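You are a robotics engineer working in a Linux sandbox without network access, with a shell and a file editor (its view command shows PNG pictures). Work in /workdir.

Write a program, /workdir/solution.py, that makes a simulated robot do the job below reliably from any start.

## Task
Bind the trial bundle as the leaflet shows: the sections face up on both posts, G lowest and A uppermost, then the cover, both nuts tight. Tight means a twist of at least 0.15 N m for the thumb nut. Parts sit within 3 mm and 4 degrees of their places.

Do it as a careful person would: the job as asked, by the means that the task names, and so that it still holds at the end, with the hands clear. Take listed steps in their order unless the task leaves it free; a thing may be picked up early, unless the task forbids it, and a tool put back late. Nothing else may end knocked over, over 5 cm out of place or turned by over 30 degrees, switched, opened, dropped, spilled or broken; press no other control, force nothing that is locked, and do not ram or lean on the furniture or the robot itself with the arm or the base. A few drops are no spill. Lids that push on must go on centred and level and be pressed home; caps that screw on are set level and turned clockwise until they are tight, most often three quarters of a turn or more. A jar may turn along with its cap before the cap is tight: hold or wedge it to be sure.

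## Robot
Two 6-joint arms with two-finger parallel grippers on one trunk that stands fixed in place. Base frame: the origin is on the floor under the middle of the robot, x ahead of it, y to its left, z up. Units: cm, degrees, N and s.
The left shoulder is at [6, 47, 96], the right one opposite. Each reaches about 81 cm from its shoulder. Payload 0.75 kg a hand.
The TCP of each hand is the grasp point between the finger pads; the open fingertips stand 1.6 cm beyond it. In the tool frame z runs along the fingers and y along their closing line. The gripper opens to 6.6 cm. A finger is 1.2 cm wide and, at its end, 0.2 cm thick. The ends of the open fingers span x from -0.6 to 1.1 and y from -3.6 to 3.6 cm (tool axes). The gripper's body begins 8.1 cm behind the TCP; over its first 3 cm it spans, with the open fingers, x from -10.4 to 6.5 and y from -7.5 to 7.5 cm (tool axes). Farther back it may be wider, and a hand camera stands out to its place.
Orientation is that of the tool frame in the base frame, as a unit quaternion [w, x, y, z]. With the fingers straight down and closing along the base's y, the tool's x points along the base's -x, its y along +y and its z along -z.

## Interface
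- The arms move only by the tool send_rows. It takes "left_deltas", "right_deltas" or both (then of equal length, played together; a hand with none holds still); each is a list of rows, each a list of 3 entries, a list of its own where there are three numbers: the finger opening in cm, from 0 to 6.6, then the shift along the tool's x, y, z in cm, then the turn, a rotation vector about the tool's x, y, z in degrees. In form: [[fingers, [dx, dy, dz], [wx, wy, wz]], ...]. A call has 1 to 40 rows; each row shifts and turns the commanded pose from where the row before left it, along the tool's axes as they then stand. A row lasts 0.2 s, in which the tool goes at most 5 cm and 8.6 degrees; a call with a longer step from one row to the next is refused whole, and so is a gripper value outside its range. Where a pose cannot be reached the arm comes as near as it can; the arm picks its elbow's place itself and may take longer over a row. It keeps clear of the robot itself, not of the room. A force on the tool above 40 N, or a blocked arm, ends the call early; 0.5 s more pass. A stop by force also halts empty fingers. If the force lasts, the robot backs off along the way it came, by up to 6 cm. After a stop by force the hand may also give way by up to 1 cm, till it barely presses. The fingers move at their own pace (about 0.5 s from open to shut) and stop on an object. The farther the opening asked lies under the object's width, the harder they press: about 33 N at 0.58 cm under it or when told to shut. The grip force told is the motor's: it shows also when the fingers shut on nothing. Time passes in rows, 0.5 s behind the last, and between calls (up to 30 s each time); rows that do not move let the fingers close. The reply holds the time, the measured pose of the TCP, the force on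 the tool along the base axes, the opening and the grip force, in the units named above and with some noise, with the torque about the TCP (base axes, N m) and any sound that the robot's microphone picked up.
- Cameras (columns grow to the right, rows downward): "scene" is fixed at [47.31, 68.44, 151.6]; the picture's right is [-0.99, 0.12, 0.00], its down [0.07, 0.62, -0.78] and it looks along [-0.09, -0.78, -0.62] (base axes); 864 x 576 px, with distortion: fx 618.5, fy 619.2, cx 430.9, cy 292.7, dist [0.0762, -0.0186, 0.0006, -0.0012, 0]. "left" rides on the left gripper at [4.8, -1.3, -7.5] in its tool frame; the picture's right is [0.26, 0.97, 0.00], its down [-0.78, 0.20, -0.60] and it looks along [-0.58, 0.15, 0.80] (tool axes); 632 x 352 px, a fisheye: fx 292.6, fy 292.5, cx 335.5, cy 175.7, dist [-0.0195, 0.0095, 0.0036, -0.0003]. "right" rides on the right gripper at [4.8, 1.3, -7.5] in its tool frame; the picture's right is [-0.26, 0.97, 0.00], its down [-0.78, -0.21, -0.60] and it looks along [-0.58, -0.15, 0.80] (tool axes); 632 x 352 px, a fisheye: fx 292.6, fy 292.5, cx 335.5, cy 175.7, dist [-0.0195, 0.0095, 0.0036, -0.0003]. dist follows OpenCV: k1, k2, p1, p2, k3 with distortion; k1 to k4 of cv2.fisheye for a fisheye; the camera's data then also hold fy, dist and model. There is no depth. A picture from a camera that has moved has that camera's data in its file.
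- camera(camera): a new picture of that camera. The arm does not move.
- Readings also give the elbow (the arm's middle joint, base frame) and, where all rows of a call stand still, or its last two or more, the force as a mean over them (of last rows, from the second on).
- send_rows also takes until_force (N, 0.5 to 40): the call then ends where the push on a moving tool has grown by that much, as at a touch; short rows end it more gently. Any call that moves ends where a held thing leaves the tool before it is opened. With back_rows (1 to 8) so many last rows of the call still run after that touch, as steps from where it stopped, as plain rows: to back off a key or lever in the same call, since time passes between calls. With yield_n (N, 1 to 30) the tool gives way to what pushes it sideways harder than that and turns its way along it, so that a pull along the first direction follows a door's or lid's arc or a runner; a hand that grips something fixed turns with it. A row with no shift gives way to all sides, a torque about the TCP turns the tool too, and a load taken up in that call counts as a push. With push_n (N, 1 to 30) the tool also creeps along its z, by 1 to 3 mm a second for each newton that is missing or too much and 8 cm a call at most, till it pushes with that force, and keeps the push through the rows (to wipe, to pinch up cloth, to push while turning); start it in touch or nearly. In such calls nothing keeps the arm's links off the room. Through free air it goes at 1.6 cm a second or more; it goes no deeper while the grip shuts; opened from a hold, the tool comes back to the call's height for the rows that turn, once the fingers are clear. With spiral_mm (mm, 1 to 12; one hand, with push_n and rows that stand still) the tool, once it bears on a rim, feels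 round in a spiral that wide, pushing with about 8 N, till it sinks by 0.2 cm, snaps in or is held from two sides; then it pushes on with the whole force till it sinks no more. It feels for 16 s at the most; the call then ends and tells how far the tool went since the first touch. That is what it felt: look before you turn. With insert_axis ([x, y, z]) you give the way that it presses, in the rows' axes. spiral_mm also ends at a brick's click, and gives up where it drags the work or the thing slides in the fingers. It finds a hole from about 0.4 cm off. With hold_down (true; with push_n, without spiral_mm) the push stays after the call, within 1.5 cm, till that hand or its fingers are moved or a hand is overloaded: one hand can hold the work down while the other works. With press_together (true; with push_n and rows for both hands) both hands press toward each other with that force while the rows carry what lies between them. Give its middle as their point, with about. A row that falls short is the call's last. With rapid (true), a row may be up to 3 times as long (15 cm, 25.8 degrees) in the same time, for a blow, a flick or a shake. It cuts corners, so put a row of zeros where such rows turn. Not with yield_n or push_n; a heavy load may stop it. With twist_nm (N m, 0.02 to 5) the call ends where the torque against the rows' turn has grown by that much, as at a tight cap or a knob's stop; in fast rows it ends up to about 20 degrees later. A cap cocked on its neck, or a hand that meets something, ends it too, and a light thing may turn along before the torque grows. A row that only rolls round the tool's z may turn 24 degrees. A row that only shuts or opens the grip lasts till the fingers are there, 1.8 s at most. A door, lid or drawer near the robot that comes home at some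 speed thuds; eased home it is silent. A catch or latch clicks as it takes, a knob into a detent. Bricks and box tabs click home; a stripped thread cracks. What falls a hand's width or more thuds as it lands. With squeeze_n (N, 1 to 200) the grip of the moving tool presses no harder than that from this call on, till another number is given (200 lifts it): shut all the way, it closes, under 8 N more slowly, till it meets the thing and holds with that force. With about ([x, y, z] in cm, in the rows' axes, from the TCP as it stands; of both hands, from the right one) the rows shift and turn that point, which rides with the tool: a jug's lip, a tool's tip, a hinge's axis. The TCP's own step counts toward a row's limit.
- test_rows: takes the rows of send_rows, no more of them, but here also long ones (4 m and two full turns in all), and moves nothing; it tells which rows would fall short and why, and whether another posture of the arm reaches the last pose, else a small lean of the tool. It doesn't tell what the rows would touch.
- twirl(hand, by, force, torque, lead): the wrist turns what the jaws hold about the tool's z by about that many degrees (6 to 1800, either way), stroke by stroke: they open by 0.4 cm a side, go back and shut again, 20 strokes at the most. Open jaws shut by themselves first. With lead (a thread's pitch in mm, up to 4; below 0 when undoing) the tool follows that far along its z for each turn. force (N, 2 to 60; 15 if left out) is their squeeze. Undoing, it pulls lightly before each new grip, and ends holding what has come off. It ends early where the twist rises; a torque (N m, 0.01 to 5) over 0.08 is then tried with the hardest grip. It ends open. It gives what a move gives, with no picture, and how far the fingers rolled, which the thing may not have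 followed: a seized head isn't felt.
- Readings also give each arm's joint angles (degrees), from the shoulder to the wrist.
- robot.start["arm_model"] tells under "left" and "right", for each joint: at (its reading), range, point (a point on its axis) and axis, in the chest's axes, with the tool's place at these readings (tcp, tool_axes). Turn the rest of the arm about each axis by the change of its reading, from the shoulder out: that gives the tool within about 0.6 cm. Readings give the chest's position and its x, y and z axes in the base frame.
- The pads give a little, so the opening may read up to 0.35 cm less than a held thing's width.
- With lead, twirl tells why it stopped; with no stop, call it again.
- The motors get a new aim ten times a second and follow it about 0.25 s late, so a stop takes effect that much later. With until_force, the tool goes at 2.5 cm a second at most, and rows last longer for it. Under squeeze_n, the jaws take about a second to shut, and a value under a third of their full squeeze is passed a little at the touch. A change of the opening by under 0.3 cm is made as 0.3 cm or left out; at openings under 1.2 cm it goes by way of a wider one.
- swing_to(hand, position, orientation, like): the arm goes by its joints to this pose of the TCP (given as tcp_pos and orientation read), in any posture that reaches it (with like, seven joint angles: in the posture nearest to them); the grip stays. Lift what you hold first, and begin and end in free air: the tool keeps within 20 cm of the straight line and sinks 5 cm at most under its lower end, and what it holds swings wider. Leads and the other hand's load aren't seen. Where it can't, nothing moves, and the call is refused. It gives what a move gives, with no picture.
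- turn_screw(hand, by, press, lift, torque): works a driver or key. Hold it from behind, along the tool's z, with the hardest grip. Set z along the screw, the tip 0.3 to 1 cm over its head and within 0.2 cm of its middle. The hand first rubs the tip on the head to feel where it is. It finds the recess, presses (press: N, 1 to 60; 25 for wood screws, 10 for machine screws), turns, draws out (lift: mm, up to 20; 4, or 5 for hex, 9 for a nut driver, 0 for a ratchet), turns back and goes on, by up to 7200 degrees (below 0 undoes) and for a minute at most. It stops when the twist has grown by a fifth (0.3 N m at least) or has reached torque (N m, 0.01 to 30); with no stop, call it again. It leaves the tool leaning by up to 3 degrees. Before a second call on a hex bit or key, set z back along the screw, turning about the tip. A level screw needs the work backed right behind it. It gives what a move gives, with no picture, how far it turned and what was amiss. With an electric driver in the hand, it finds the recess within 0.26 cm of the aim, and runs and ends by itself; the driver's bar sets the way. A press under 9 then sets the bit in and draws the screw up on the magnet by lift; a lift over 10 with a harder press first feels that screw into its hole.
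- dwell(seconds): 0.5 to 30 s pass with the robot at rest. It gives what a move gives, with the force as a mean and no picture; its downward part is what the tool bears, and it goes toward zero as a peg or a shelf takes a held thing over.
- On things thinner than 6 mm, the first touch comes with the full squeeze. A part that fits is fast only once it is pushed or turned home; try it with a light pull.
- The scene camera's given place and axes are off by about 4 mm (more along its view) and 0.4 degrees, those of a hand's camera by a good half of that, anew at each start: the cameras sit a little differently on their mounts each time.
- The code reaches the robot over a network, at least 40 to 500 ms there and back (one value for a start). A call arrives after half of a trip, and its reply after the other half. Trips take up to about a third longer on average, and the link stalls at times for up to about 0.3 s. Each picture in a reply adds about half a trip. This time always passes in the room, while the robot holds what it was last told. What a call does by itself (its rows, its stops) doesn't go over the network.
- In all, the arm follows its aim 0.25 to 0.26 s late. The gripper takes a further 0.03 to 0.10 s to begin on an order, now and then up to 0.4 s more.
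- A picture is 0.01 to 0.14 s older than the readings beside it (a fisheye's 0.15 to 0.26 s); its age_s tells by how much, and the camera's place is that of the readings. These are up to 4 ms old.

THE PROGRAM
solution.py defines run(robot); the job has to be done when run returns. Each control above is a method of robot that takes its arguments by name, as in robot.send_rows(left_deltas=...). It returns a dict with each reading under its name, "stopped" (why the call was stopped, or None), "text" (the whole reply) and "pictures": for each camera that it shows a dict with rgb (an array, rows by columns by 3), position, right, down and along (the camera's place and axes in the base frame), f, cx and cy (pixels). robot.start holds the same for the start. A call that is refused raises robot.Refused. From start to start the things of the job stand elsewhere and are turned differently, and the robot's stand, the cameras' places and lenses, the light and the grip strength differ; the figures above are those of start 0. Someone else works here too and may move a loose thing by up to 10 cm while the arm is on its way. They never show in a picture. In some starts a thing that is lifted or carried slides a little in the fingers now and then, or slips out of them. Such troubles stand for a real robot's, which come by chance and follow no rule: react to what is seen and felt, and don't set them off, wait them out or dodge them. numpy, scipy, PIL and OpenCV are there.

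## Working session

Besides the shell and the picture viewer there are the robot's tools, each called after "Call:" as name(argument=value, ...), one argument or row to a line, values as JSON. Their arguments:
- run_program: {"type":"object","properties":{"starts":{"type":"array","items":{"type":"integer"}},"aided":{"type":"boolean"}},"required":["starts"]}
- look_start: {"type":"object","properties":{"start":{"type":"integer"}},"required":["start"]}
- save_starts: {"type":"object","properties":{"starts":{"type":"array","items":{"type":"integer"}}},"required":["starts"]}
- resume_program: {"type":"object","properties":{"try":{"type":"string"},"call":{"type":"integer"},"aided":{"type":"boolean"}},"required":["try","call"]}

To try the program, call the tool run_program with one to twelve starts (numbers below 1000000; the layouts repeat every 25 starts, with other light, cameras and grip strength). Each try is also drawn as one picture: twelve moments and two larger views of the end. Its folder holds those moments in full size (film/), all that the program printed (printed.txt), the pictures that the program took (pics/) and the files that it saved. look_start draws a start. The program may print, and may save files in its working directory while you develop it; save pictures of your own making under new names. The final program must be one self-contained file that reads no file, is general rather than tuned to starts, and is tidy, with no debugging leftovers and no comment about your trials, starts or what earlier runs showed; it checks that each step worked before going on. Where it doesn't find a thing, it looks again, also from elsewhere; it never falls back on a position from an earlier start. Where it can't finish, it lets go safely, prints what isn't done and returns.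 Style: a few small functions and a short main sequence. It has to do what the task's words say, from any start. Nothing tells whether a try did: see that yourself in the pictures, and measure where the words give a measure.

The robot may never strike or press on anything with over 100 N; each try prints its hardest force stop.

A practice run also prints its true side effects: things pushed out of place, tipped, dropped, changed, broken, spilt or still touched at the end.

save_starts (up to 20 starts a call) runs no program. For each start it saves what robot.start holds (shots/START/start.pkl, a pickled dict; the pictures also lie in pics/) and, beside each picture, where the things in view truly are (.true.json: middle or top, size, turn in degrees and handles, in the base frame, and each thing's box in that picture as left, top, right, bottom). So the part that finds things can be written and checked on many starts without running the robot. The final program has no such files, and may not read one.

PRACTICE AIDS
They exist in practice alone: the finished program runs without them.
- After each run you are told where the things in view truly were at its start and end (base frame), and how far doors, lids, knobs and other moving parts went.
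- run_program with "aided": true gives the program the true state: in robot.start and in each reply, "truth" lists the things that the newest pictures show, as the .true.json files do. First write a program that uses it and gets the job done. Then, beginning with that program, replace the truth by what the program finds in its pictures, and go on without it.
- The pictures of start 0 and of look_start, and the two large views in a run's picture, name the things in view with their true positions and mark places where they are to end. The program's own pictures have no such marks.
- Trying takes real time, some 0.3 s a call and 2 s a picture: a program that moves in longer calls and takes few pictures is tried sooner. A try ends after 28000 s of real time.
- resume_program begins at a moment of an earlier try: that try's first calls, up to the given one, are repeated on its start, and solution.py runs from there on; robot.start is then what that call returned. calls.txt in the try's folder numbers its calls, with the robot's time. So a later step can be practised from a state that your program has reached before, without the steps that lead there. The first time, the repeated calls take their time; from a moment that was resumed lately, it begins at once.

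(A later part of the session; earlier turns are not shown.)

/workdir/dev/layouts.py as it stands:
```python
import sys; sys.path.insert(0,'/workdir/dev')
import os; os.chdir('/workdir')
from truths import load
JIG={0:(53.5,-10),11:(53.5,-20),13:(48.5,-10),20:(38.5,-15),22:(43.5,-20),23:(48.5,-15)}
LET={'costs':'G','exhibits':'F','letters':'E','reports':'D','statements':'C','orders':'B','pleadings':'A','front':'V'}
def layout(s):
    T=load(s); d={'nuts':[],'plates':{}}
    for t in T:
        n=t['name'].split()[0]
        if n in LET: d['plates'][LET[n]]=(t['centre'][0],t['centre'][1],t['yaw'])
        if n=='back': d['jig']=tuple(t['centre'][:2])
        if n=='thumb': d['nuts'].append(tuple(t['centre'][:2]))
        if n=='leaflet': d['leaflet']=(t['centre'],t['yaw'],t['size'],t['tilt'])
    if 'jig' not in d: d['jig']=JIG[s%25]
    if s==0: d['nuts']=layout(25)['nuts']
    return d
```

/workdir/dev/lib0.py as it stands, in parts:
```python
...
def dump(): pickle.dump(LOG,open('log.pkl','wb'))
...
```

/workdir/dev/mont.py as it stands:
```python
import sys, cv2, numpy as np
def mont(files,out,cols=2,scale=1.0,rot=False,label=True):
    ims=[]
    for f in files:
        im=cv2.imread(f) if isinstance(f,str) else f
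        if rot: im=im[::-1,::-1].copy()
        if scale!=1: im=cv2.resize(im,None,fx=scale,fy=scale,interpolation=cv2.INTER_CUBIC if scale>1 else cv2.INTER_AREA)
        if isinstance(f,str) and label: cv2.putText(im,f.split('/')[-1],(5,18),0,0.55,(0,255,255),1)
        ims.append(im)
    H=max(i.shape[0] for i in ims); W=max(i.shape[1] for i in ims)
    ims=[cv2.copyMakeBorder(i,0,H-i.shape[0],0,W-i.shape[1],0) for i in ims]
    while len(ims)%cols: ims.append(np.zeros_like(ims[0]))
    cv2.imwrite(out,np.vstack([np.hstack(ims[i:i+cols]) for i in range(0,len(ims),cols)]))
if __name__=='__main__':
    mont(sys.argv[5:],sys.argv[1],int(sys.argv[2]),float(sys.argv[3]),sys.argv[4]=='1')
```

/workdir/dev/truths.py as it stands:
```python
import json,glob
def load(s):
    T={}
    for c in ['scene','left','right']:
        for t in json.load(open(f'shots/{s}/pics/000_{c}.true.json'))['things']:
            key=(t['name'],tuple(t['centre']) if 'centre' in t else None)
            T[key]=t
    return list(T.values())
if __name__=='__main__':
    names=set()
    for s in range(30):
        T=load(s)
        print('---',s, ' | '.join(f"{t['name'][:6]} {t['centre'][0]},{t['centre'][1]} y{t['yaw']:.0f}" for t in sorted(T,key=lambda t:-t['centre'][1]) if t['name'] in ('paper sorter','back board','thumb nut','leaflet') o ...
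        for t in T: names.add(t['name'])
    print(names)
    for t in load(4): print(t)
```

Call:
run_program(
  starts=[4,12,2],
  aided=true,
)

```text
start 4: the program ran to its end; ended at 82 s after 46 calls; force stops 0; side effects: none; picture: runs/008_start4/film.png
truly, at the start (base frame, cm): costs section middle [44.4, 4.7, 83.5], turned -145.0 degrees; exhibits section middle [52.2, -45.3, 83.5], turned -35.0 degrees; letters section middle [38.1, 13.7, 83.5], turned -145.0 degrees; reports section middle [45.9, -54.3, 83.5], turned -35.0 degrees; statements section middle [47.6, 0.2, 83.5], turned -145.0 degrees; orders section middle [49.1, -49.8, 83.5], turned -35.0 degrees; pleadings section middle [41.3, 9.2, 83.5], turned -145.0 degrees; front cover middle [42.7, -58.8, 83.1], turned -35.0 degrees; thumb nut middle [31.6, -11.5, 74.6], turned -71.0 degrees; thumb nut middle [29.5, -24.7, 74.6], turned 165.0 degrees; paper sorter middle [42.8, 7.0, 76.5], turned -55.0 degrees; paper sorter middle [47.5, -52.0, 76.5], turned -125.0 degrees; back board middle [43.5, -20.0, 82.7], turned -90.0 degrees
truly, at the end (base frame, cm): costs section middle [44.4, 4.7, 83.5], turned -145.0 degrees; exhibits section middle [52.2, -45.3, 83.5], turned -35.0 degrees; letters section middle [38.1, 13.7, 83.5], turned -145.0 degrees; reports section middle [45.9, -54.3, 83.5], turned -35.0 degrees; statements section middle [47.6, 0.2, 83.5], turned -145.0 degrees; orders section middle [49.1, -49.8, 83.5], turned -35.0 degrees; pleadings section middle [41.3, 9.2, 83.5], turned -145.0 degrees; front cover middle [42.7, -58.8, 83.1], turned -35.0 degrees; thumb nut middle [31.6, -11.5, 74.6], turned -71.0 degrees; thumb nut middle [29.5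, -24.7, 74.6], turned 165.0 degrees; back board middle [43.5, -20.0, 82.7], turned -90.0 degrees; paper sorter middle [42.8, 7.0, 76.5], turned -55.0 degrees; leaflet middle [73.8, -21.6, 87.3], turned -87.0 degrees; paper sorter middle [47.5, -52.0, 76.5], turned -125.0 degrees

start 12: the program ran to its end; ended at 99 s after 46 calls; force stops 0; side effects: none; picture: runs/008_start12/film.png
truly, at the start (base frame, cm): costs section middle [43.0, 12.0, 83.5], turned -180.0 degrees; exhibits section middle [35.1, -39.5, 83.5], turned 25.0 degrees; letters section middle [43.0, 23.0, 83.5], turned -180.0 degrees; reports section middle [39.7, -49.5, 83.5], turned 25.0 degrees; statements section middle [43.1, 6.5, 83.5], turned -180.0 degrees; orders section middle [37.4, -44.5, 83.5], turned 25.0 degrees; pleadings section middle [43.0, 17.5, 83.5], turned -180.0 degrees; front cover middle [42.0, -54.5, 83.1], turned 25.0 degrees; thumb nut middle [26.7, -26.8, 74.6], turned 46.0 degrees; thumb nut middle [18.3, -4.2, 74.6], turned -104.0 degrees; back board middle [38.5, -15.0, 82.7], turned -90.0 degrees; paper sorter middle [43.0, 14.8, 76.5], turned -90.0 degrees; leaflet middle [69.0, -15.8, 87.3], turned -85.0 degrees
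truly, at the end (base frame, cm): costs section middle [43.0, 12.0, 83.5], turned -180.0 degrees; exhibits section middle [35.1, -39.5, 83.5], turned 25.0 degrees; letters section middle [43.0, 23.0, 83.5], turned -180.0 degrees; reports section middle [39.7, -49.5, 83.5], turned 25.0 degrees; statements section middle [43.1, 6.5, 83.5], turned -180.0 degrees; orders section middle [37.4, -44.5, 83.5], turned 25.0 degrees; pleadings section middle [43.0, 17.5, 83.5], turned -180.0 degrees; front cover middle [42.0, -54.5, 83.1], turned 25.0 degrees; thumb nut middle [26.7, -26.8, 74.6], turned 46.0 degrees; thumb nut middle [18.3, -4.2, 74.6], turned -104.0 degrees; back board middle [38.5, -15.0, 82.7], turned -90.0 degrees; paper sorter middle [43.0, 14.8, 76.5], turned -90.0 degrees; leaflet middle [69.0, -15.8, 87.3], turned -85.0 degrees; paper sorter middle [38.6, -47.0, 76.5], turned -65.0 degrees

start 2: the program ran to its end; ended at 84 s after 46 calls; force stops 0; side effects: none; picture: runs/008_start2/film.png
truly, at the start (base frame, cm): costs section middle [45.7, 8.5, 83.5], turned -164.0 degrees; exhibits section middle [41.9, -36.2, 83.5], turned -11.0 degrees; letters section middle [42.6, 19.1, 83.5], turned -164.0 degrees; reports section middle [39.7, -47.0, 83.5], turned -11.0 degrees; statements section middle [47.2, 3.2, 83.5], turned -164.0 degrees; orders section middle [40.8, -41.6, 83.5], turned -11.0 degrees; pleadings section middle [44.2, 13.8, 83.5], turned -164.0 degrees; front cover middle [38.6, -52.4, 83.1], turned -11.0 degrees; thumb nut middle [40.4, -6.1, 74.6], turned -70.0 degrees; thumb nut middle [40.5, -21.3, 74.6], turned -74.0 degrees; back board middle [53.5, -20.0, 82.7], turned -90.0 degrees; paper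 sorter middle [44.9, 11.2, 76.5], turned -74.0 degrees; paper sorter middle [40.3, -44.3, 76.5], turned -101.0 degrees
truly, at the end (base frame, cm): costs section middle [45.7, 8.5, 83.5], turned -164.0 degrees; exhibits section middle [41.9, -36.2, 83.5], turned -11.0 degrees; letters section middle [42.6, 19.1, 83.5], turned -164.0 degrees; reports section middle [39.7, -47.0, 83.5], turned -11.0 degrees; statements section middle [47.2, 3.2, 83.5], turned -164.0 degrees; orders section middle [40.8, -41.6, 83.5], turned -11.0 degrees; pleadings section middle [44.2, 13.8, 83.5], turned -164.0 degrees; front cover middle [38.6, -52.4, 83.1], turned -11.0 degrees; thumb nut middle [40.4, -6.1, 74.6], turned -70.0 degrees; thumb nut middle [40.5, -21.3, 74.6], turned -74.0 degrees; back board middle [53.5, -20.0, 82.7], turned -90.0 degrees; paper sorter middle [44.9, 11.2, 76.5], turned -74.0 degrees; leaflet middle [77.0, -27.4, 87.3], turned -100.0 degrees; paper sorter middle [40.3, -44.3, 76.5], turned -101.0 degrees
```

```bash
cd /workdir && ls runs/008_start2 runs/008_start2/pics | grep -v json | tr '\n' ' '; python3 dev/mont.py view/a.png 3 0.85 0 $(ls runs/008_start2/pics/*_right.png | tail -n +2) $(ls runs/008_start2/pics/*_left.png | tail -n +2)
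```

```text
runs/008_start2: calls.txt film film.png log.pkl pics printed.txt solution.py  runs/008_start2/pics: 000_left.png 000_right.png 000_scene.png 008_scene.png 013_right.png 017_right.png 020_right.png 024_right.png 028_right.png 032_right.png 036_right.png 040_right.png 048_left.png 051_left.png 055_left.png 058_left.png 
```

View /workdir/view/a.png

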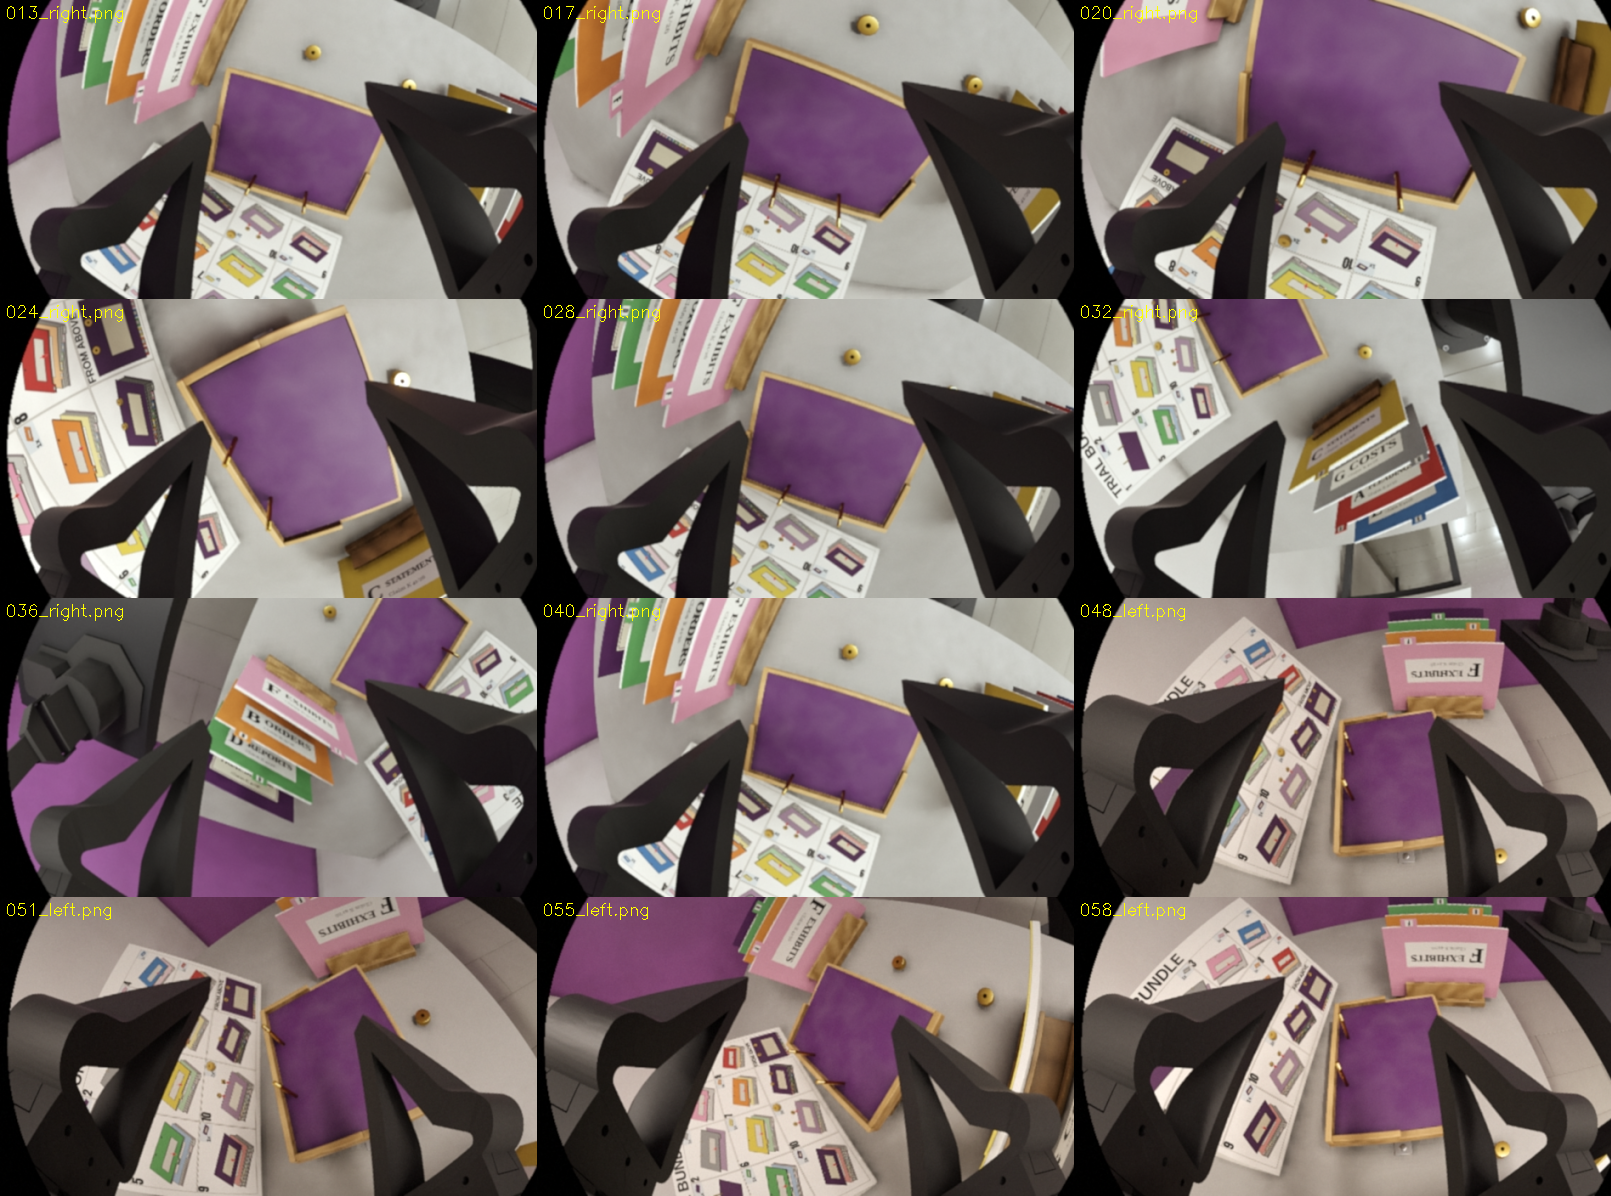

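```bash
cd /workdir && mkdir -p src && cat > src/10_space.py <<'EOF'
# ---------------------------------------------------------------- poses (4 x 4, cm and degrees)

inv, norm = np.linalg.inv, np.linalg.norm
UP = np.array([0., 0., 1.])


def pose(axes=np.eye(3), at=(0, 0, 0)):
    result = np.eye(4)
    result[:3, :3], result[:3, 3] = axes, at
    return result


def shift(x=0., y=0., z=0.):
    return pose(at=(x, y, z))


def turn(x=0., y=0., z=0.):
    return pose(cv2.Rodrigues(np.radians([x, y, z], dtype=float))[0])


def twist(step):
    """A pose as its shift and its rotation vector."""
    return np.r_[step[:3, 3], Rotation.from_matrix(step[:3, :3]).as_rotvec(degrees=True)]


def untwist(six):
    return shift(*six[:3]) @ turn(*six[3:])


def place(frame, points):
    return np.asarray(points, float) @ frame[:3, :3].T + frame[:3, 3]


def unit(vectors):
    return vectors / (norm(vectors, axis=-1, keepdims=True) + 1e-12)


def heading(vector):
    return np.degrees(np.arctan2(vector[1], vector[0]))


def corners(xs, ys, zs):
    return np.array(list(product(xs, ys, zs)), float)


class Solid:
    """The convex hull of some points."""

    def __init__(self, points):
        self.points = np.asarray(points, float)
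        self.planes = np.unique(ConvexHull(self.points).equations.round(5), axis=0)

    def distance(self, points):
        return (points @ self.planes[:, :3].T + self.planes[:, 3]).max(-1)

    def hides(self, eye, points):
        outside = self.planes[:, :3] @ eye + self.planes[:, 3] + .02
        rate = (points - eye) @ self.planes[:, :3].T + 1e-12
        cut = -outside / rate
        return np.where(rate < 0, cut, 0).max(-1).clip(0) < np.where(rate > 0, cut, 1).min(-1).clip(None, 1)


def box(xs, ys, zs):
    return Solid(corners(xs, ys, zs))


EOF
cat > src/00_head.py <<'EOF'
"""Bind the trial bundle: seven sections and the cover onto two posts, then both thumb nuts."""
from itertools import product

import cv2
import numpy as np
from scipy.optimize import linear_sum_assignment
from scipy.spatial import ConvexHull
from scipy.spatial.transform import Rotation

EOF
cat > src/30_vision.py <<'EOF'
# ---------------------------------------------------------------- pictures

PAINTS = {"white": (1.1, 1.1, 1.1), "grey": (.6, .6, .59), "black": (.22, .22, .22), "wood": (1., .83, .52),
          "purple": (.52, .3, .56), "red": (.85, .24, .22), "orange": (1.08, .62, .25), "yellow": (.95, .8, .24),
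          "green": (.4, .74, .4), "blue": (.28, .46, .78), "pink": (1.15, .86, 1.)}


def tint(rgb):
    """Colours as two chroma values and a lightness that counts for little."""
    light = rgb.mean(-1) + .06
    return np.stack([(rgb[..., 0] - rgb[..., 1]) / light,
                     .6 * (rgb[..., 0] + rgb[..., 1] - 2 * rgb[..., 2]) / light, .3 * np.log(light)], -1)


def sample(image, pixels):
    flat = np.nan_to_num(pixels).reshape(-1, pixels.shape[-2], 2).clip(-9, 9999).astype(np.float32)
    parts = [cv2.remap(image, flat[i:i + 30000], None, cv2.INTER_LINEAR, borderMode=cv2.BORDER_REPLICATE)
             for i in range(0, len(flat), 30000)]
    return np.concatenate(parts).reshape(pixels.shape[:-1] + image.shape[2:])


class View:
    """A picture, its lens, and the pose of its camera with the doubt about it."""

    def __init__(self, picture, doubt, blockers=()):
        axes = np.array([picture["right"], picture["down"], picture["along"]]).T
        self.pose = pose(Rotation.from_matrix(axes).as_matrix(), picture["position"])
        self.told, self.doubt, self.lens, self.blockers = self.pose, doubt, picture, blockers
        rgb = picture["rgb"].astype(np.float32) + 1
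        red, green, blue = rgb[::4, ::4].reshape(-1, 3).T
        plain = (abs((red + blue) / green - 2) < .16) & (abs(blue / red - .88) < .2) & (green > 90)
        self.rgb = rgb / np.median(np.c_[red, green, blue][plain], axis=0) if plain.sum() > 50 else rgb / 170
        self.tint = tint(cv2.GaussianBlur(self.rgb, (0, 0), .7))
        self.shares = {}

    def project(self, points):
        x, y, z = np.moveaxis(place(inv(self.pose), points), -1, 0)
        k = self.lens["dist"]
        if self.lens["model"] == "fisheye":
            radius = np.hypot(x, y) + 1e-9
            angle = np.arctan2(radius, z).clip(None, 1.5)
            scale = angle * np.polyval([*k[3::-1], 1], angle ** 2) / radius
            u, v = x * scale, y * scale
        else:
            x, y = (x / z.clip(1e-3)).clip(-1.5, 1.5), (y / z.clip(1e-3)).clip(-1.5, 1.5)
            r2 = x * x + y * y
            scale = np.polyval([k[4], k[1], k[0], 1], r2)
            u = x * scale + 2 * k[2] * x * y + k[3] * (r2 + 2 * x * x)
            v = y * scale + 2 * k[3] * x * y + k[2] * (r2 + 2 * y * y)
        return np.stack([self.lens["f"] * u + self.lens["cx"], self.lens["fy"] * v + self.lens["cy"]], -1)

    def holds(self, pixels):
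        size = np.array(self.rgb.shape[1::-1])
        inside = ((pixels > 4) & (pixels < size - 5)).all(-1)
        if self.lens["model"] == "fisheye":
            inside &= norm(pixels - [self.lens["cx"], self.lens["cy"]], axis=-1) < 1.05 * self.lens["f"]
        return inside

    def sees(self, points, bodies):
        clear = self.holds(self.project(points))
        for frame, solid in [(b.pose, s) for b in bodies for s in b.solids] + [(self.pose, s) for s in self.blockers]:
            back = inv(frame)
            clear[clear] = ~solid.hides(place(back, self.pose[:3, 3]), place(back, points[clear]))
        return clear

    def share(self, paint):
        """For each pixel, how likely it is to show that paint."""
        if not self.shares:
            odds = {name: 1 / (.01 + ((self.tint - tint(np.float32(rgb))) ** 2).sum(-1)) ** 2
                    for name, rgb in PAINTS.items()}
            total = sum(odds.values())
            self.shares = {name: (value / total).astype(np.float32) for name, value in odds.items()}
        return self.shares[paint]


def crossings(view, body, bodies, reach):
    """Where the picture shows the body's paint end, near each mark: points, normals, misses in pixels, weights."""
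    marks = body.marks_for(place(inv(body.pose), view.pose[:3, 3]))
    points = place(body.pose, marks[:, 0])
    along, outward = marks[:, 1] @ body.pose[:3, :3].T, marks[:, 2] @ body.pose[:3, :3].T
    seen = view.sees(points, bodies)
    if not seen.any():
        return np.zeros((0, 3)), np.zeros((0, 2)), np.zeros(0), np.zeros(0)
    points, along, outward = points[seen], along[seen], outward[seen]
    pixels = view.project(points)
    tangent = unit(view.project(points + .05 * along) - pixels)
    normal = tangent[:, ::-1] * [1, -1]
    normal *= np.sign(((view.project(points + .05 * outward) - pixels) * normal).sum(-1))[:, None]
    steps = np.arange(-reach - 2, reach + 2.1, .5)
    line = pixels[:, None] + normal[:, None] * steps[:, None]
    rgb = np.mean([sample(view.rgb, line + side * tangent[:, None]) for side in (-1, 0, 1)], axis=0)
    share = sample(view.share(body.paint), line)
    slope = norm(rgb[:, 2:] - rgb[:, :-2], axis=-1)
    peak = (slope[:, 3:-3] >= slope[:, 2:-4]) & (slope[:, 3:-3] >= slope[:, 4:-2])
    score = peak * (slope[:, 3:-3] / .06).clip(0, 1) * (share[:, :-8] - share[:, 8:]).clip(0)
    best = (score / (1 + (steps[4:-4] / reach) ** 2)).argmax(1)
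    rows = np.arange(len(best))
    window = slope[rows[:, None], best[:, None] + np.arange(1, 6)]
    window = (window - .5 * window[:, 2:3]).clip(0) + 1e-9
    miss = steps[best + 4] + window @ np.linspace(-1, 1, 5) / window.sum(1)
    return points, normal, miss, (score[rows, best] / .4).clip(0, 1) * (score[rows, best] > .1)


def leverage(view, points, normal, frame):
    """Pixels along the normals that the points go for each cm and degree that they move with the frame."""
    pixels = view.project(points)
    push = np.stack([((view.project(points + .01 * axis) - pixels) * normal).sum(-1) / .01
                     for axis in frame[:3, :3].T], -1)
    return np.c_[push, np.radians(np.cross(place(inv(frame), points), push))]


def fit(views, shown, free, others=(), reaches=(8, 6, 4, 3, 2, 2)):
    """Move the free views and bodies till the shown bodies' marks lie on the pictures' edges.

    Gives, for each shown body, how many marks met an edge and how many were in sight."""
    expected = [thing.pose for thing in free]
    trust = np.concatenate([1 / np.square(thing.doubt) for thing in free])
    for reach in reaches:
        matrix = np.diag(trust)
        vector = trust * np.concatenate([twist(inv(thing.pose) @ first) for thing, first in zip(free, expected)])
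        met = {body: np.zeros(2) for body in shown}
        for view, body in product(views, shown):
            points, normal, miss, weight = crossings(view, body, [*shown, *others], reach)
            met[body] += (weight > 0) @ (abs(miss) < 1.2).astype(float), len(miss)
            weight = .3 * weight / (1 + (4 * miss / reach) ** 2) * (2 / reach) ** 2
            rows = np.hstack([leverage(view, points, normal, thing.pose) * ((thing is body) - (thing is view))
                              for thing in free])
            matrix += rows.T @ (rows * weight[:, None])
            vector += rows.T @ (miss * weight)
        for thing, step in zip(free, np.linalg.solve(matrix, vector).reshape(-1, 6)):
            thing.pose = thing.pose @ untwist(step)
    return met


def contrast(view, body, frames, others=(), width=.5):
    """For the body at each of these poses: how well its paint ends where its marks are."""
    marks = body.marks_for(place(inv(body.pose), view.pose[:3, 3]))
    marks = marks[~np.any([s.hides(place(inv(b.pose), view.pose[:3, 3]), place(inv(b.pose) @ body.pose, marks[:, 0]))
                           for b in (body, *others) for s in b.solids], axis=0)]
    marks = marks[::len(marks) // 80 + 1]
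    if not len(marks):
        return np.zeros(len(frames))
    sides = []
    for side in (-width, width):
        points = (marks[:, 0] + side * marks[:, 2]) @ frames[:, :3, :3].transpose(0, 2, 1) + frames[:, None, :3, 3]
        pixels = view.project(points)
        sides.append(sample(view.share(body.paint), pixels))
    return ((sides[0] - sides[1]) * view.holds(pixels)).mean(-1)


def trials(frame, *ranges):
    """The frame after each combination of these shifts (x, y, z) and turns (x, y, z) in its own axes."""
    six = np.array(list(product(*ranges)), float)
    frames = np.tile(np.eye(4), (len(six), 1, 1))
    frames[:, :3, :3], frames[:, :3, 3] = Rotation.from_rotvec(six[:, 3:], degrees=True).as_matrix(), six[:, :3]
    return frame @ frames


def spread(limit, step):
    return np.arange(-int(limit / step), int(limit / step) + 1) * step


EOF
cat > src/20_things.py <<'EOF'
# ---------------------------------------------------------------- the things' shapes

def edge(start, end, outward, facing, spacing=.4):
    """Marks along a line: each is its point, the line's way, the way out of the paint and the painted face's normal."""
    start, end = np.array(start, float), np.array(end, float)
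    count = max(1, int(norm(end - start) / spacing))
    points = start + (end - start) * (np.arange(count)[:, None] + .5) / count
    return np.array([[point, unit(end - start), outward, facing] for point in points])


def outline(xs, ys, z, sign=1):
    """Marks round a level rectangle that is painted inside (sign 1) or outside (sign -1)."""
    return np.concatenate([edge((x, ys[0] + .3, z), (x, ys[1] - .3, z), (side * sign, 0, 0), UP)
                           for x, side in zip(xs, (-1, 1))] +
                          [edge((xs[0] + .3, y, z), (xs[1] - .3, y, z), (0, side * sign, 0), UP)
                           for y, side in zip(ys, (-1, 1))])


def ring(centre, radius, sign=1, count=12):
    ways = [np.array([np.cos(a), np.sin(a), 0]) for a in np.arange(count) * 2 * np.pi / count]
    return np.array([[centre + radius * way, np.cross(UP, way), sign * way, UP] for way in ways])


def box_edges(*spans):
    """Marks on all edges of a box, once for either face that meets there."""
    axes, marks = np.eye(3), []
    for (i, j, k), a, b in product(permutations(range(3)), (0, 1), (0, 1)):
        start, end = np.zeros(3), np.zeros(3)
        start[[i, j, k]] = spans[i][a], spans[j][b], spans[k][0]
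        end[[i, j, k]] = spans[i][a], spans[j][b], spans[k][1]
        marks.append(edge(start, end, (2 * a - 1) * axes[i], (2 * b - 1) * axes[j]))
    return np.concatenate(marks)


class Body:
    """A rigid thing: its solids, the marks where its paint ends, its pose and the doubt about that."""

    def __init__(self, paint, solids, marks=np.zeros((0, 4, 3)), silhouette=False):
        self.paint, self.solids, self.marks, self.silhouette = paint, solids, marks, silhouette
        self.pose, self.doubt = np.eye(4), np.ones(6)

    def marks_for(self, eye):
        """The marks whose face is turned to the eye (given in the body's frame)."""
        sight = unit(eye - self.marks[:, 0])
        keep = (sight * self.marks[:, 3]).sum(-1) > .08
        if self.silhouette:
            keep &= (sight * self.marks[:, 2]).sum(-1) < 0
        return self.marks[keep]


EOF
sed -i 's/from itertools import product/from itertools import permutations, product/' src/00_head.py
cat > dev/build.sh <<'EOF'
#!/bin/bash
cd /workdir && cat src/[0-9]*.py > dev/core.py
EOF
chmod +x dev/build.sh; dev/build.sh
cat > dev/dv.py <<'EOF'
import sys; sys.path.insert(0,'/workdir/dev')
from core import *
import core, cam as _cam, pickle, glob
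from mont import mont
np.set_printoptions(precision=2,suppress=True,linewidth=200)
loadpic=_cam.loadpic
def overlay(view,shown,others=(),scale=2,reach=2,crop=None,wire=False):
    im=cv2.resize(view.lens['rgb'][:,:,::-1],None,fx=scale,fy=scale,interpolation=cv2.INTER_CUBIC)
    for b in shown:
        pts,n,miss,w=crossings(view,b,[*shown,*others],reach)
        if not len(pts): continue
        px=view.project(pts)
        for p,nn,m,ww in zip(px,n,miss,w):
            c=(0,255,0) if ww>0 and abs(m)<1.2 else (0,0,255)
            cv2.circle(im,tuple(np.round(((p+.5)*scale-.5)*16).astype(int)),14,c,-1,cv2.LINE_AA,4)
    if wire:
        for fr,s in [(b.pose,s) for b in others for s in b.solids]+[(view.pose,s) for s in view.blockers]:
            P=place(fr,s.points); E=np.concatenate([np.linspace(P[i],P[j],12) for i in range(len(P)) for j in range(i)])
            px=(view.project(E)+.5)*scale-.5
            cv2.polylines(im,[cv2.convexHull(px.astype(np.int32))],True,(255,255,0),1)
    if crop is not None:
        c=((view.project(np.array([crop[0]]))[0])*scale).astype(int); h=crop[1]
        im=cv2.copyMakeBorder(im,h,h,h,h,0); c=np.clip(c,0,np.array(im.shape[1::-1])-2*h); im=im[c[1]:c[1]+2*h,c[0]:c[0]+2*h]
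    return im
EOF
cat > dev/geo1.py <<'EOF'
from dv import *
from layouts import layout
from scipy.optimize import least_squares
# params: platform x0,x1,hy,z0,z1 ; lip x0,x1,hy,z ; fence xin,xout,yin,yout,xs,z ; board z
P0=dict(px0=-8.5,px1=8.7,phy=11.7,pz0=-1.8,pz1=-.2,lx0=-8.4,lx1=-7.8,lhy=10.8,lz=.05,fxi=7.8,fxo=8.6,fyi=10.9,fyo=11.7,fxs=0.,fz=.9)
def make(p):
    sp=[((p['px0'],p['px1']),(-p['phy'],p['phy']),(p['pz0'],p['pz1'])),((p['lx0'],p['lx1']),(-p['lhy'],p['lhy']),(p['pz1'],p['lz'])),
        ((p['fxi'],p['fxo']),(-p['fyo'],p['fyo']),(p['pz1'],p['fz'])),((p['fxs'],p['fxi']),(p['fyi'],p['fyo']),(p['pz1'],p['fz'])),((p['fxs'],p['fxi']),(-p['fyo'],-p['fyi']),(p['pz1'],p['fz']))]
    jig=Body('wood',[box(*s) for s in sp],np.concatenate([box_edges(*s) for s in sp]),True)
    board=Body('purple',[box((-7.7,7.7),(-10.8,10.8),(-.2,0))],outline((-7.7,7.7),(-10.8,10.8),0))
    return jig,board
def views():
    V=[]
    for s in (4,12,2):
        d=layout(s)
        for f in sorted(glob.glob(f'/workdir/runs/008_start{s}/pics/*.png'))[3:]:
            v=View(loadpic(f),np.array([1.5,1.5,1.5,3,3,3]) if 'scene' not in f else np.array([.5,.5,.7,.5,.5,.5])); v.name=f; v.jig=shift(*d['jig'],80.2); v.s=s; V.append(v)
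    return V
def register(v,jig,board):
    jig.pose=board.pose=v.jig
    if 'scene' not in v.name:
        F=trials(np.eye(4),[0],[0],[0],spread(6,.5),spread(6,.5),spread(4,2))
        fr=v.pose@F@inv(v.pose)@board.pose
        sc=contrast(v,board,fr); v.pose=v.pose@inv(F[sc.argmax()])
    return fit([v],[jig,board],[v])
if __name__=='__main__':
    jig,board=make(P0); V=views(); ims=[]
    for v in V:
        met=register(v,jig,board); print(v.name[-27:],[m for m in met.values()],twist(inv(v.told)@v.pose))
        if v.s==2 and len(ims)<6: ims.append(overlay(v,[jig,board],crop=(v.jig[:3,3],260)))
    mont(ims,'/workdir/view/a.png',3)
EOF
cd dev && time python3 geo1.py
```

```text
8_start4/pics/008_scene.png [array([282., 373.]), array([151., 178.])] [ 0.19 -0.01 -0.78  0.13  0.55 -0.14]
8_start4/pics/013_right.png [array([253., 368.]), array([155., 178.])] [ 0.14  0.19 -0.25 -0.91 -2.   -0.31]
8_start4/pics/017_right.png [array([132., 349.]), array([106., 178.])] [-0.21  0.09 -0.21 -0.75 -0.85 -0.85]
8_start4/pics/020_right.png [array([ 88., 235.]), array([ 71., 152.])] [ 0.4  -0.01 -0.29 -0.98 -2.23 -1.28]
8_start4/pics/024_right.png [array([190., 413.]), array([127., 178.])] [-0.05  0.24 -0.26  1.11 -1.42 -0.67]
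8_start4/pics/028_right.png [array([238., 368.]), array([155., 178.])] [ 0.23  0.03 -0.21 -1.16 -2.18 -0.27]
8_start4/pics/032_right.png [array([152., 173.]), array([83., 96.])] [-0.15  0.49 -0.34  0.83 -1.62 -0.1 ]
8_start4/pics/036_right.png [array([61., 66.]), array([32., 39.])] [ 0.04  0.14 -0.36 -1.69 -0.77  0.95]
8_start4/pics/040_right.png [array([249., 368.]), array([161., 178.])] [ 0.11  0.12 -0.24 -0.99 -1.92 -0.23]
08_start4/pics/048_left.png [array([287., 422.]), array([115., 160.])] [-0.27 -0.02 -1.34  0.08 -3.53  0.4 ]
08_start4/pics/051_left.png [array([264., 371.]), array([ 93., 160.])] [-0.14 -0.05 -1.18 -0.42 -3.56  0.39]
08_start4/pics/055_left.png [array([226., 370.]), array([ 97., 160.])] [-0.14  0.54 -0.93 -1.21 -3.35  0.77]
08_start4/pics/059_left.png [array([291., 422.]), array([117., 160.])] [-0.29  0.12 -1.3   0.23 -3.53  0.31]
_start12/pics/008_scene.png [array([345., 422.]), array([172., 178.])] [ 0.03  0.07  0.02 -0.3   0.04  0.12]
_start12/pics/013_right.png [array([226., 422.]), array([138., 178.])] [-0.54  0.74 -0.72  3.81  3.22  1.47]
_start12/pics/017_right.png [array([172., 349.]), array([126., 178.])] [-0.71  0.63 -0.46  3.19  2.14  3.66]
_start12/pics/021_right.png [array([ 76., 263.]), array([104., 169.])] [-0.42  0.13 -0.53  1.72  2.25  2.83]
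_start12/pics/025_right.png [array([125., 341.]), array([ 69., 175.])] [-0.23 -0.05 -0.48 -1.78  2.97  3.65]
_start12/pics/029_right.png [array([197., 422.]), array([141., 178.])] [-0.54  0.8  -0.71  3.84  3.24  1.48]
_start12/pics/033_right.png [array([ 85., 138.]), array([38., 69.])] [-0.09  0.2  -0.24 -0.39  3.86  0.58]
_start12/pics/037_right.png [array([101., 143.]), array([83., 89.])] [-0.25  0.47 -0.79  3.75 -0.73 -1.59]
_start12/pics/041_right.png [array([215., 422.]), array([141., 178.])] [-0.64  0.76 -0.7   3.77  3.34  1.55]
8_start12/pics/050_left.png [array([250., 422.]), array([132., 160.])] [-0.58  0.08 -0.04 -0.94  1.11 -1.1 ]
8_start12/pics/053_left.png [array([191., 291.]), array([ 81., 178.])] [-0.51 -0.28 -0.11 -1.47  0.85 -0.74]
8_start12/pics/057_left.png [array([222., 425.]), array([132., 160.])] [-0.47  0.4  -0.17 -0.67  1.1  -0.66]
8_start12/pics/061_left.png [array([244., 425.]), array([140., 160.])] [-0.47 -0.03 -0.03 -1.09  0.93 -1.07]
8_start2/pics/008_scene.png [array([325., 402.]), array([175., 178.])] [ 0.28 -0.09 -0.16 -0.17  0.29 -0.27]
8_start2/pics/013_right.png [array([252., 368.]), array([161., 178.])] [ 0.12 -0.29  0.34 -0.73 -1.96 -3.04]
8_start2/pics/017_right.png [array([124., 349.]), array([101., 178.])] [-0.28  0.09  0.46  0.4  -0.21 -4.76]
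8_start2/pics/020_right.png [array([106., 247.]), array([ 78., 152.])] [-0.09 -0.33  0.43 -0.55 -1.06 -4.04]
8_start2/pics/024_right.png [array([204., 416.]), array([119., 178.])] [ 0.06  0.01  0.38  2.58 -0.62 -3.35]
8_start2/pics/028_right.png [array([237., 368.]), array([157., 178.])] [ 0.01 -0.22  0.34 -0.64 -1.79 -3.07]
8_start2/pics/032_right.png [array([139., 187.]), array([ 86., 102.])] [-0.28  0.08  0.17  1.71 -0.84 -2.74]
8_start2/pics/036_right.png [array([126., 275.]), array([103., 141.])] [ 0.53  0.19  0.   -2.9   0.34 -2.27]
8_start2/pics/040_right.png [array([256., 368.]), array([161., 178.])] [ 0.06 -0.19  0.38 -0.6  -1.85 -3.05]
08_start2/pics/048_left.png [array([111., 422.]), array([ 53., 160.])] [-1.04 -0.33 -0.84  3.12  0.4  -4.25]
08_start2/pics/051_left.png [array([186., 391.]), array([ 98., 160.])] [-1.17  0.59 -2.07  2.47  1.2  -4.33]
08_start2/pics/055_left.png [array([210., 370.]), array([ 94., 160.])] [-0.85  0.65 -2.16  2.57 -1.32 -3.93]
08_start2/pics/058_left.png [array([131., 419.]), array([ 60., 160.])] [-1.19 -0.21 -1.77  3.08  0.54 -4.4 ]
real	0m6.532s
user	0m5.695s
sys	0m0.940s
```

View /workdir/view/a.png

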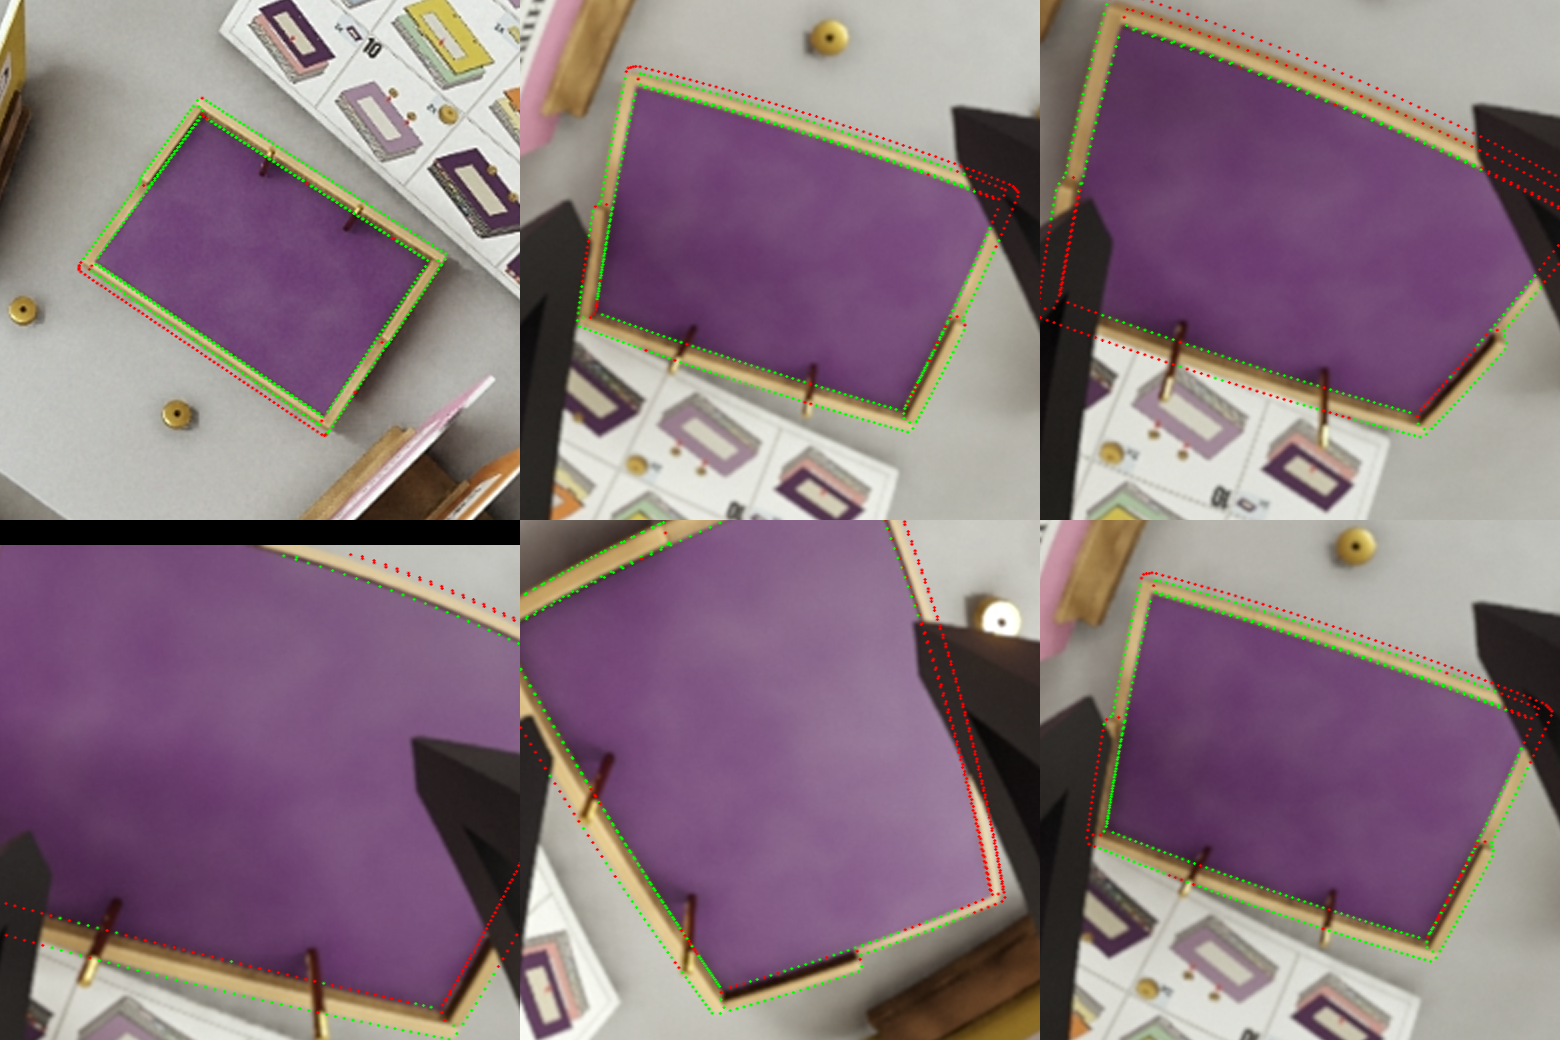

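```bash
cd /workdir/dev && cat > fing.py <<'EOF'
from dv import *
CAMS={h:pose(Rotation.from_matrix(np.array([[-.26*s,.97,0],[-.78,-.205*s,-.6],[-.58,-.15*s,.8]]).T).as_matrix(),[4.8,1.3*s,-7.5]) for h,s in(('left',-1),('right',1))}
FINGER=np.array([[x,y,z] for xs,ys,z in [((-.6,.9),(0,.3),1.6),((-1.2,1.75),(0,2.9),-2.6),((-1.8,2.1),(0,3.6),-4.2),((-2,2.3),(0,3.6),-8.1)] for x in xs for y in ys])
def fingers(w): return [FINGER*[1,s,1]+[0,s*w/2,0] for s in(-1,1)]
if __name__=='__main__':
    ims=[]
    for f,h,w in [('008_start2/pics/013_right','right',6.6),('005_start4/pics/010_right','right',3.5),('006_start4/pics/043_right','right',.5),('008_start2/pics/048_left','left',6.6)]:
        v=View(loadpic(f'/workdir/runs/{f}.png'),1,[Solid(place(inv(CAMS[h]),p)) for p in fingers(w)])
        im=v.lens['rgb'][:,:,::-1].copy(); im=(255*(im/255)**.6).astype(np.uint8)
        # blocked mask
        a,b=np.meshgrid(np.linspace(-1.3,1.3,700),np.linspace(-.7,.7,400)); t=np.hypot(a,b); D=np.stack([np.sin(t)*a/t,np.sin(t)*b/t,np.cos(t)],-1).reshape(-1,3)*40
        P=place(v.pose,D); px=v.project(P); ok=v.holds(px); hid=ok&~v.sees(P,[])
        m=np.zeros(im.shape[:2],np.uint8); q=px[hid].round().astype(int); m[q[:,1],q[:,0]]=1; m=cv2.morphologyEx(m,cv2.MORPH_CLOSE,np.ones((3,3)))
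        cv2.drawContours(im,cv2.findContours(m,cv2.RETR_LIST,cv2.CHAIN_APPROX_NONE)[0],-1,(0,255,0),1); ims.append(im)
    mont(ims,'/workdir/view/a.png',2)
    # exact camera mount from readings
    for h in('left','right'):
        Ms=[]
        for s in range(30):
            d=pickle.load(open(f'/workdir/shots/{s}/start.pkl','rb')); m=d['arm_model'][h]; T=pose(np.array(m['tool_axes']).T,np.add(m['tcp'],[0,0,96])); Ms.append(twist(inv(CAMS[h])@inv(T)@View(d['pictures'][h],1).pose))
        print(h,np.mean(Ms,0),np.std(Ms,0), d['pictures'][h]['f'],d['pictures'][h]['cx'])
    print({(pickle.load(open(f'/workdir/shots/{s}/start.pkl','rb'))['pictures']['left']['f']) for s in range(30)})
EOF
python3 fing.py
```

```text
left [-0.13 -0.01 -0.08  0.1   0.06  0.02] [0.01 0.01 0.01 0.06 0.06 0.05] 292.6 335.5
right [ 0.06  0.06  0.05  0.1  -0.04 -0.03] [0.01 0.01 0.01 0.06 0.06 0.05] 292.6 335.5
{292.6}
```

View /workdir/view/a.png

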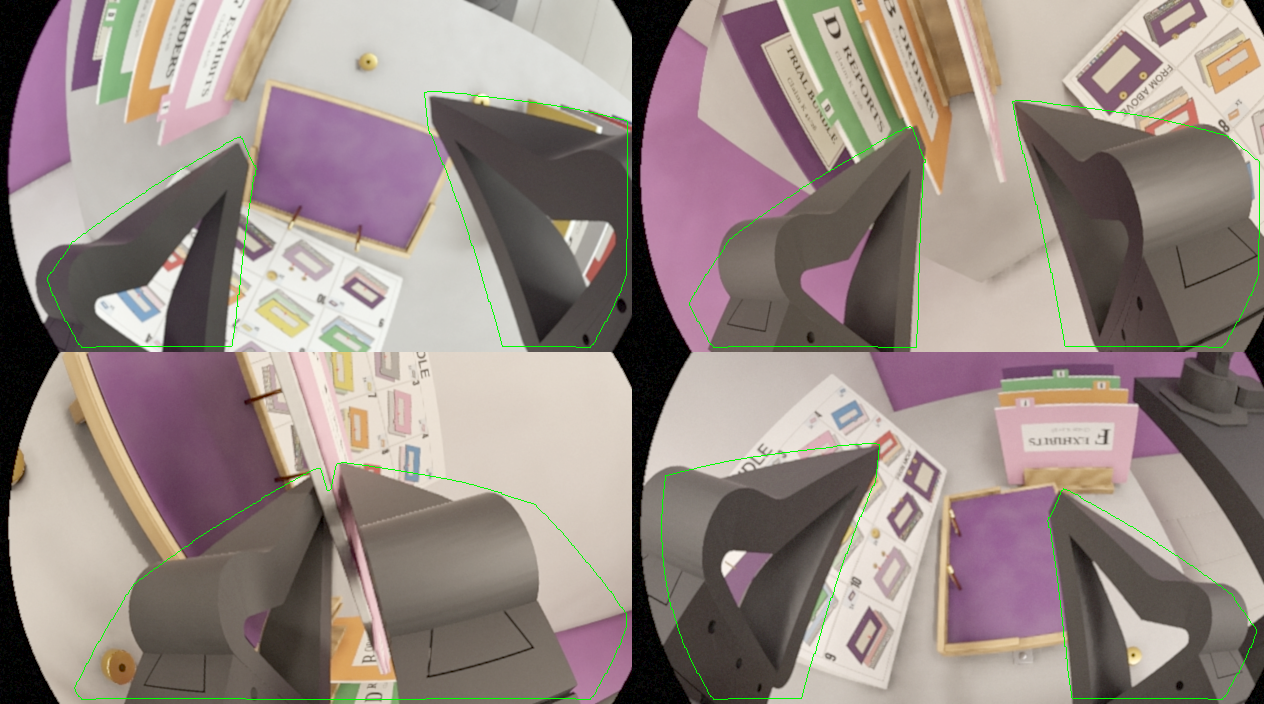

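```bash
cd /workdir/dev && cat > geo2.py <<'EOF'
from geo1 import *
from fing import CAMS,fingers
from scipy.spatial import cKDTree
def bundle(V,make,P,keys,setup,reaches,prior=.3,show=True):
    P=dict(P); P0=dict(P)
    for reach in reaches:
        B=make(P); D=[]
        for k in keys:
            for e in (1e-5,-1e-5):
                Q=dict(P);Q[k]+=e; B2=make(Q)
                if all(len(a.marks)==len(b.marks) for a,b in zip(B,B2)): break
            D.append([(b.marks[:,0]-a.marks[:,0])/e for a,b in zip(B,B2)])
        trees=[cKDTree(b.marks[:,0]) for b in B]
        n=len(keys); H=np.eye(n+6*len(V)); H[:n,:n]/=prior**2; g=np.zeros(len(H)); g[:n]=[(P0[k]-P[k])/prior**2 for k in keys]; res=[]
        for i,v in enumerate(V):
            others=setup(v,B); sl=slice(n+6*i,n+6*i+6); H[sl,sl]=np.diag(1/np.square(v.doubt)); g[sl]=twist(inv(v.pose)@v.told)/np.square(v.doubt)
            for j,b in enumerate(B):
                pts,nr,miss,w=crossings(v,b,[*B,*others],reach)
                if not len(pts): continue
                idx=trees[j].query(place(inv(b.pose),pts))[1]; push=leverage(v,pts,nr,b.pose)[:,:3]
                J=np.zeros((len(pts),len(H))); J[:,sl]=-leverage(v,pts,nr,v.pose)
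                for a in range(n): J[:,a]=(push*D[a][j][idx]).sum(1)
                res+=list(miss[w>.5]); w=.3*w/(1+(4*miss/reach)**2)*(2/reach)**2
                H+=J.T@(J*w[:,None]); g+=J.T@(miss*w)
        x=np.linalg.solve(H,g)
        for a,k in enumerate(keys): P[k]+=x[a]
        for i,v in enumerate(V): v.pose=v.pose@untwist(x[n+6*i:n+6*i+6])
    sd=np.sqrt(np.diag(inv(H)))
    print('median miss',np.median(np.abs(res)),len(res)); print({k:(round(P[k],3),round(sd[a],3)) for a,k in enumerate(keys)}.__repr__().replace('np.float64',''))
    return P
def allviews():
    V=views()
    for v in V:
        for h in CAMS:
            if h in v.name: v.blockers=[Solid(place(inv(CAMS[h]),p)) for p in fingers(6.6)]
    return V
if __name__=='__main__':
    P=dict(P0); P['px0']=-8.2; P['pz0']=-1.6; V=allviews()
    for v in V: register(v,*make(P))
    def setup(v,B):
        for b in B: b.pose=v.jig
        return []
    P=bundle(V,make,P,[k for k in P],setup,(6,6,5,5,4,4,3,3,2,2,2,2))
    jig,board=make(P); ims=[]
    for v in V:
        setup(v,(jig,board))
        if v.name[-27:] in('08_start2/pics/058_left.png','8_start2/pics/020_right.png','_start12/pics/017_right.png','_start12/pics/025_right.png','08_start4/pics/055_left.png','8_start4/pics/024_right.png'): ims.append(overlay(v,[jig,board],crop=(v.jig[:3,3],260)))
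    mont(ims,'/workdir/view/a.png',3)
    pickle.dump((P,{v.name:v.pose for v in V}),open('geo2.pkl','wb'))
EOF
time python3 geo2.py
```

```text
median miss 0.18854240318657456 11309
{'px0': ((-8.165), (0.019)), 'px1': ((8.567), (0.13)), 'phy': ((11.693), (0.015)), 'pz0': ((-1.412), (0.071)), 'pz1': ((-0.372), (0.038)), 'lx0': ((-8.346), (0.015)), 'lx1': ((-7.647), (0.071)), 'lhy': ((11.042), (0.124)), 'lz': ((-0.585), (0.149)), 'fxi': ((7.874), (0.021)), 'fxo': ((8.577), (0.019)), 'fyi': ((10.95), (0.015)), 'fyo': ((11.69), (0.016)), 'fxs': ((0.119), (0.042)), 'fz': ((0.671), (0.027))}
real	0m11.620s
user	0m14.875s
sys	0m0.778s
```

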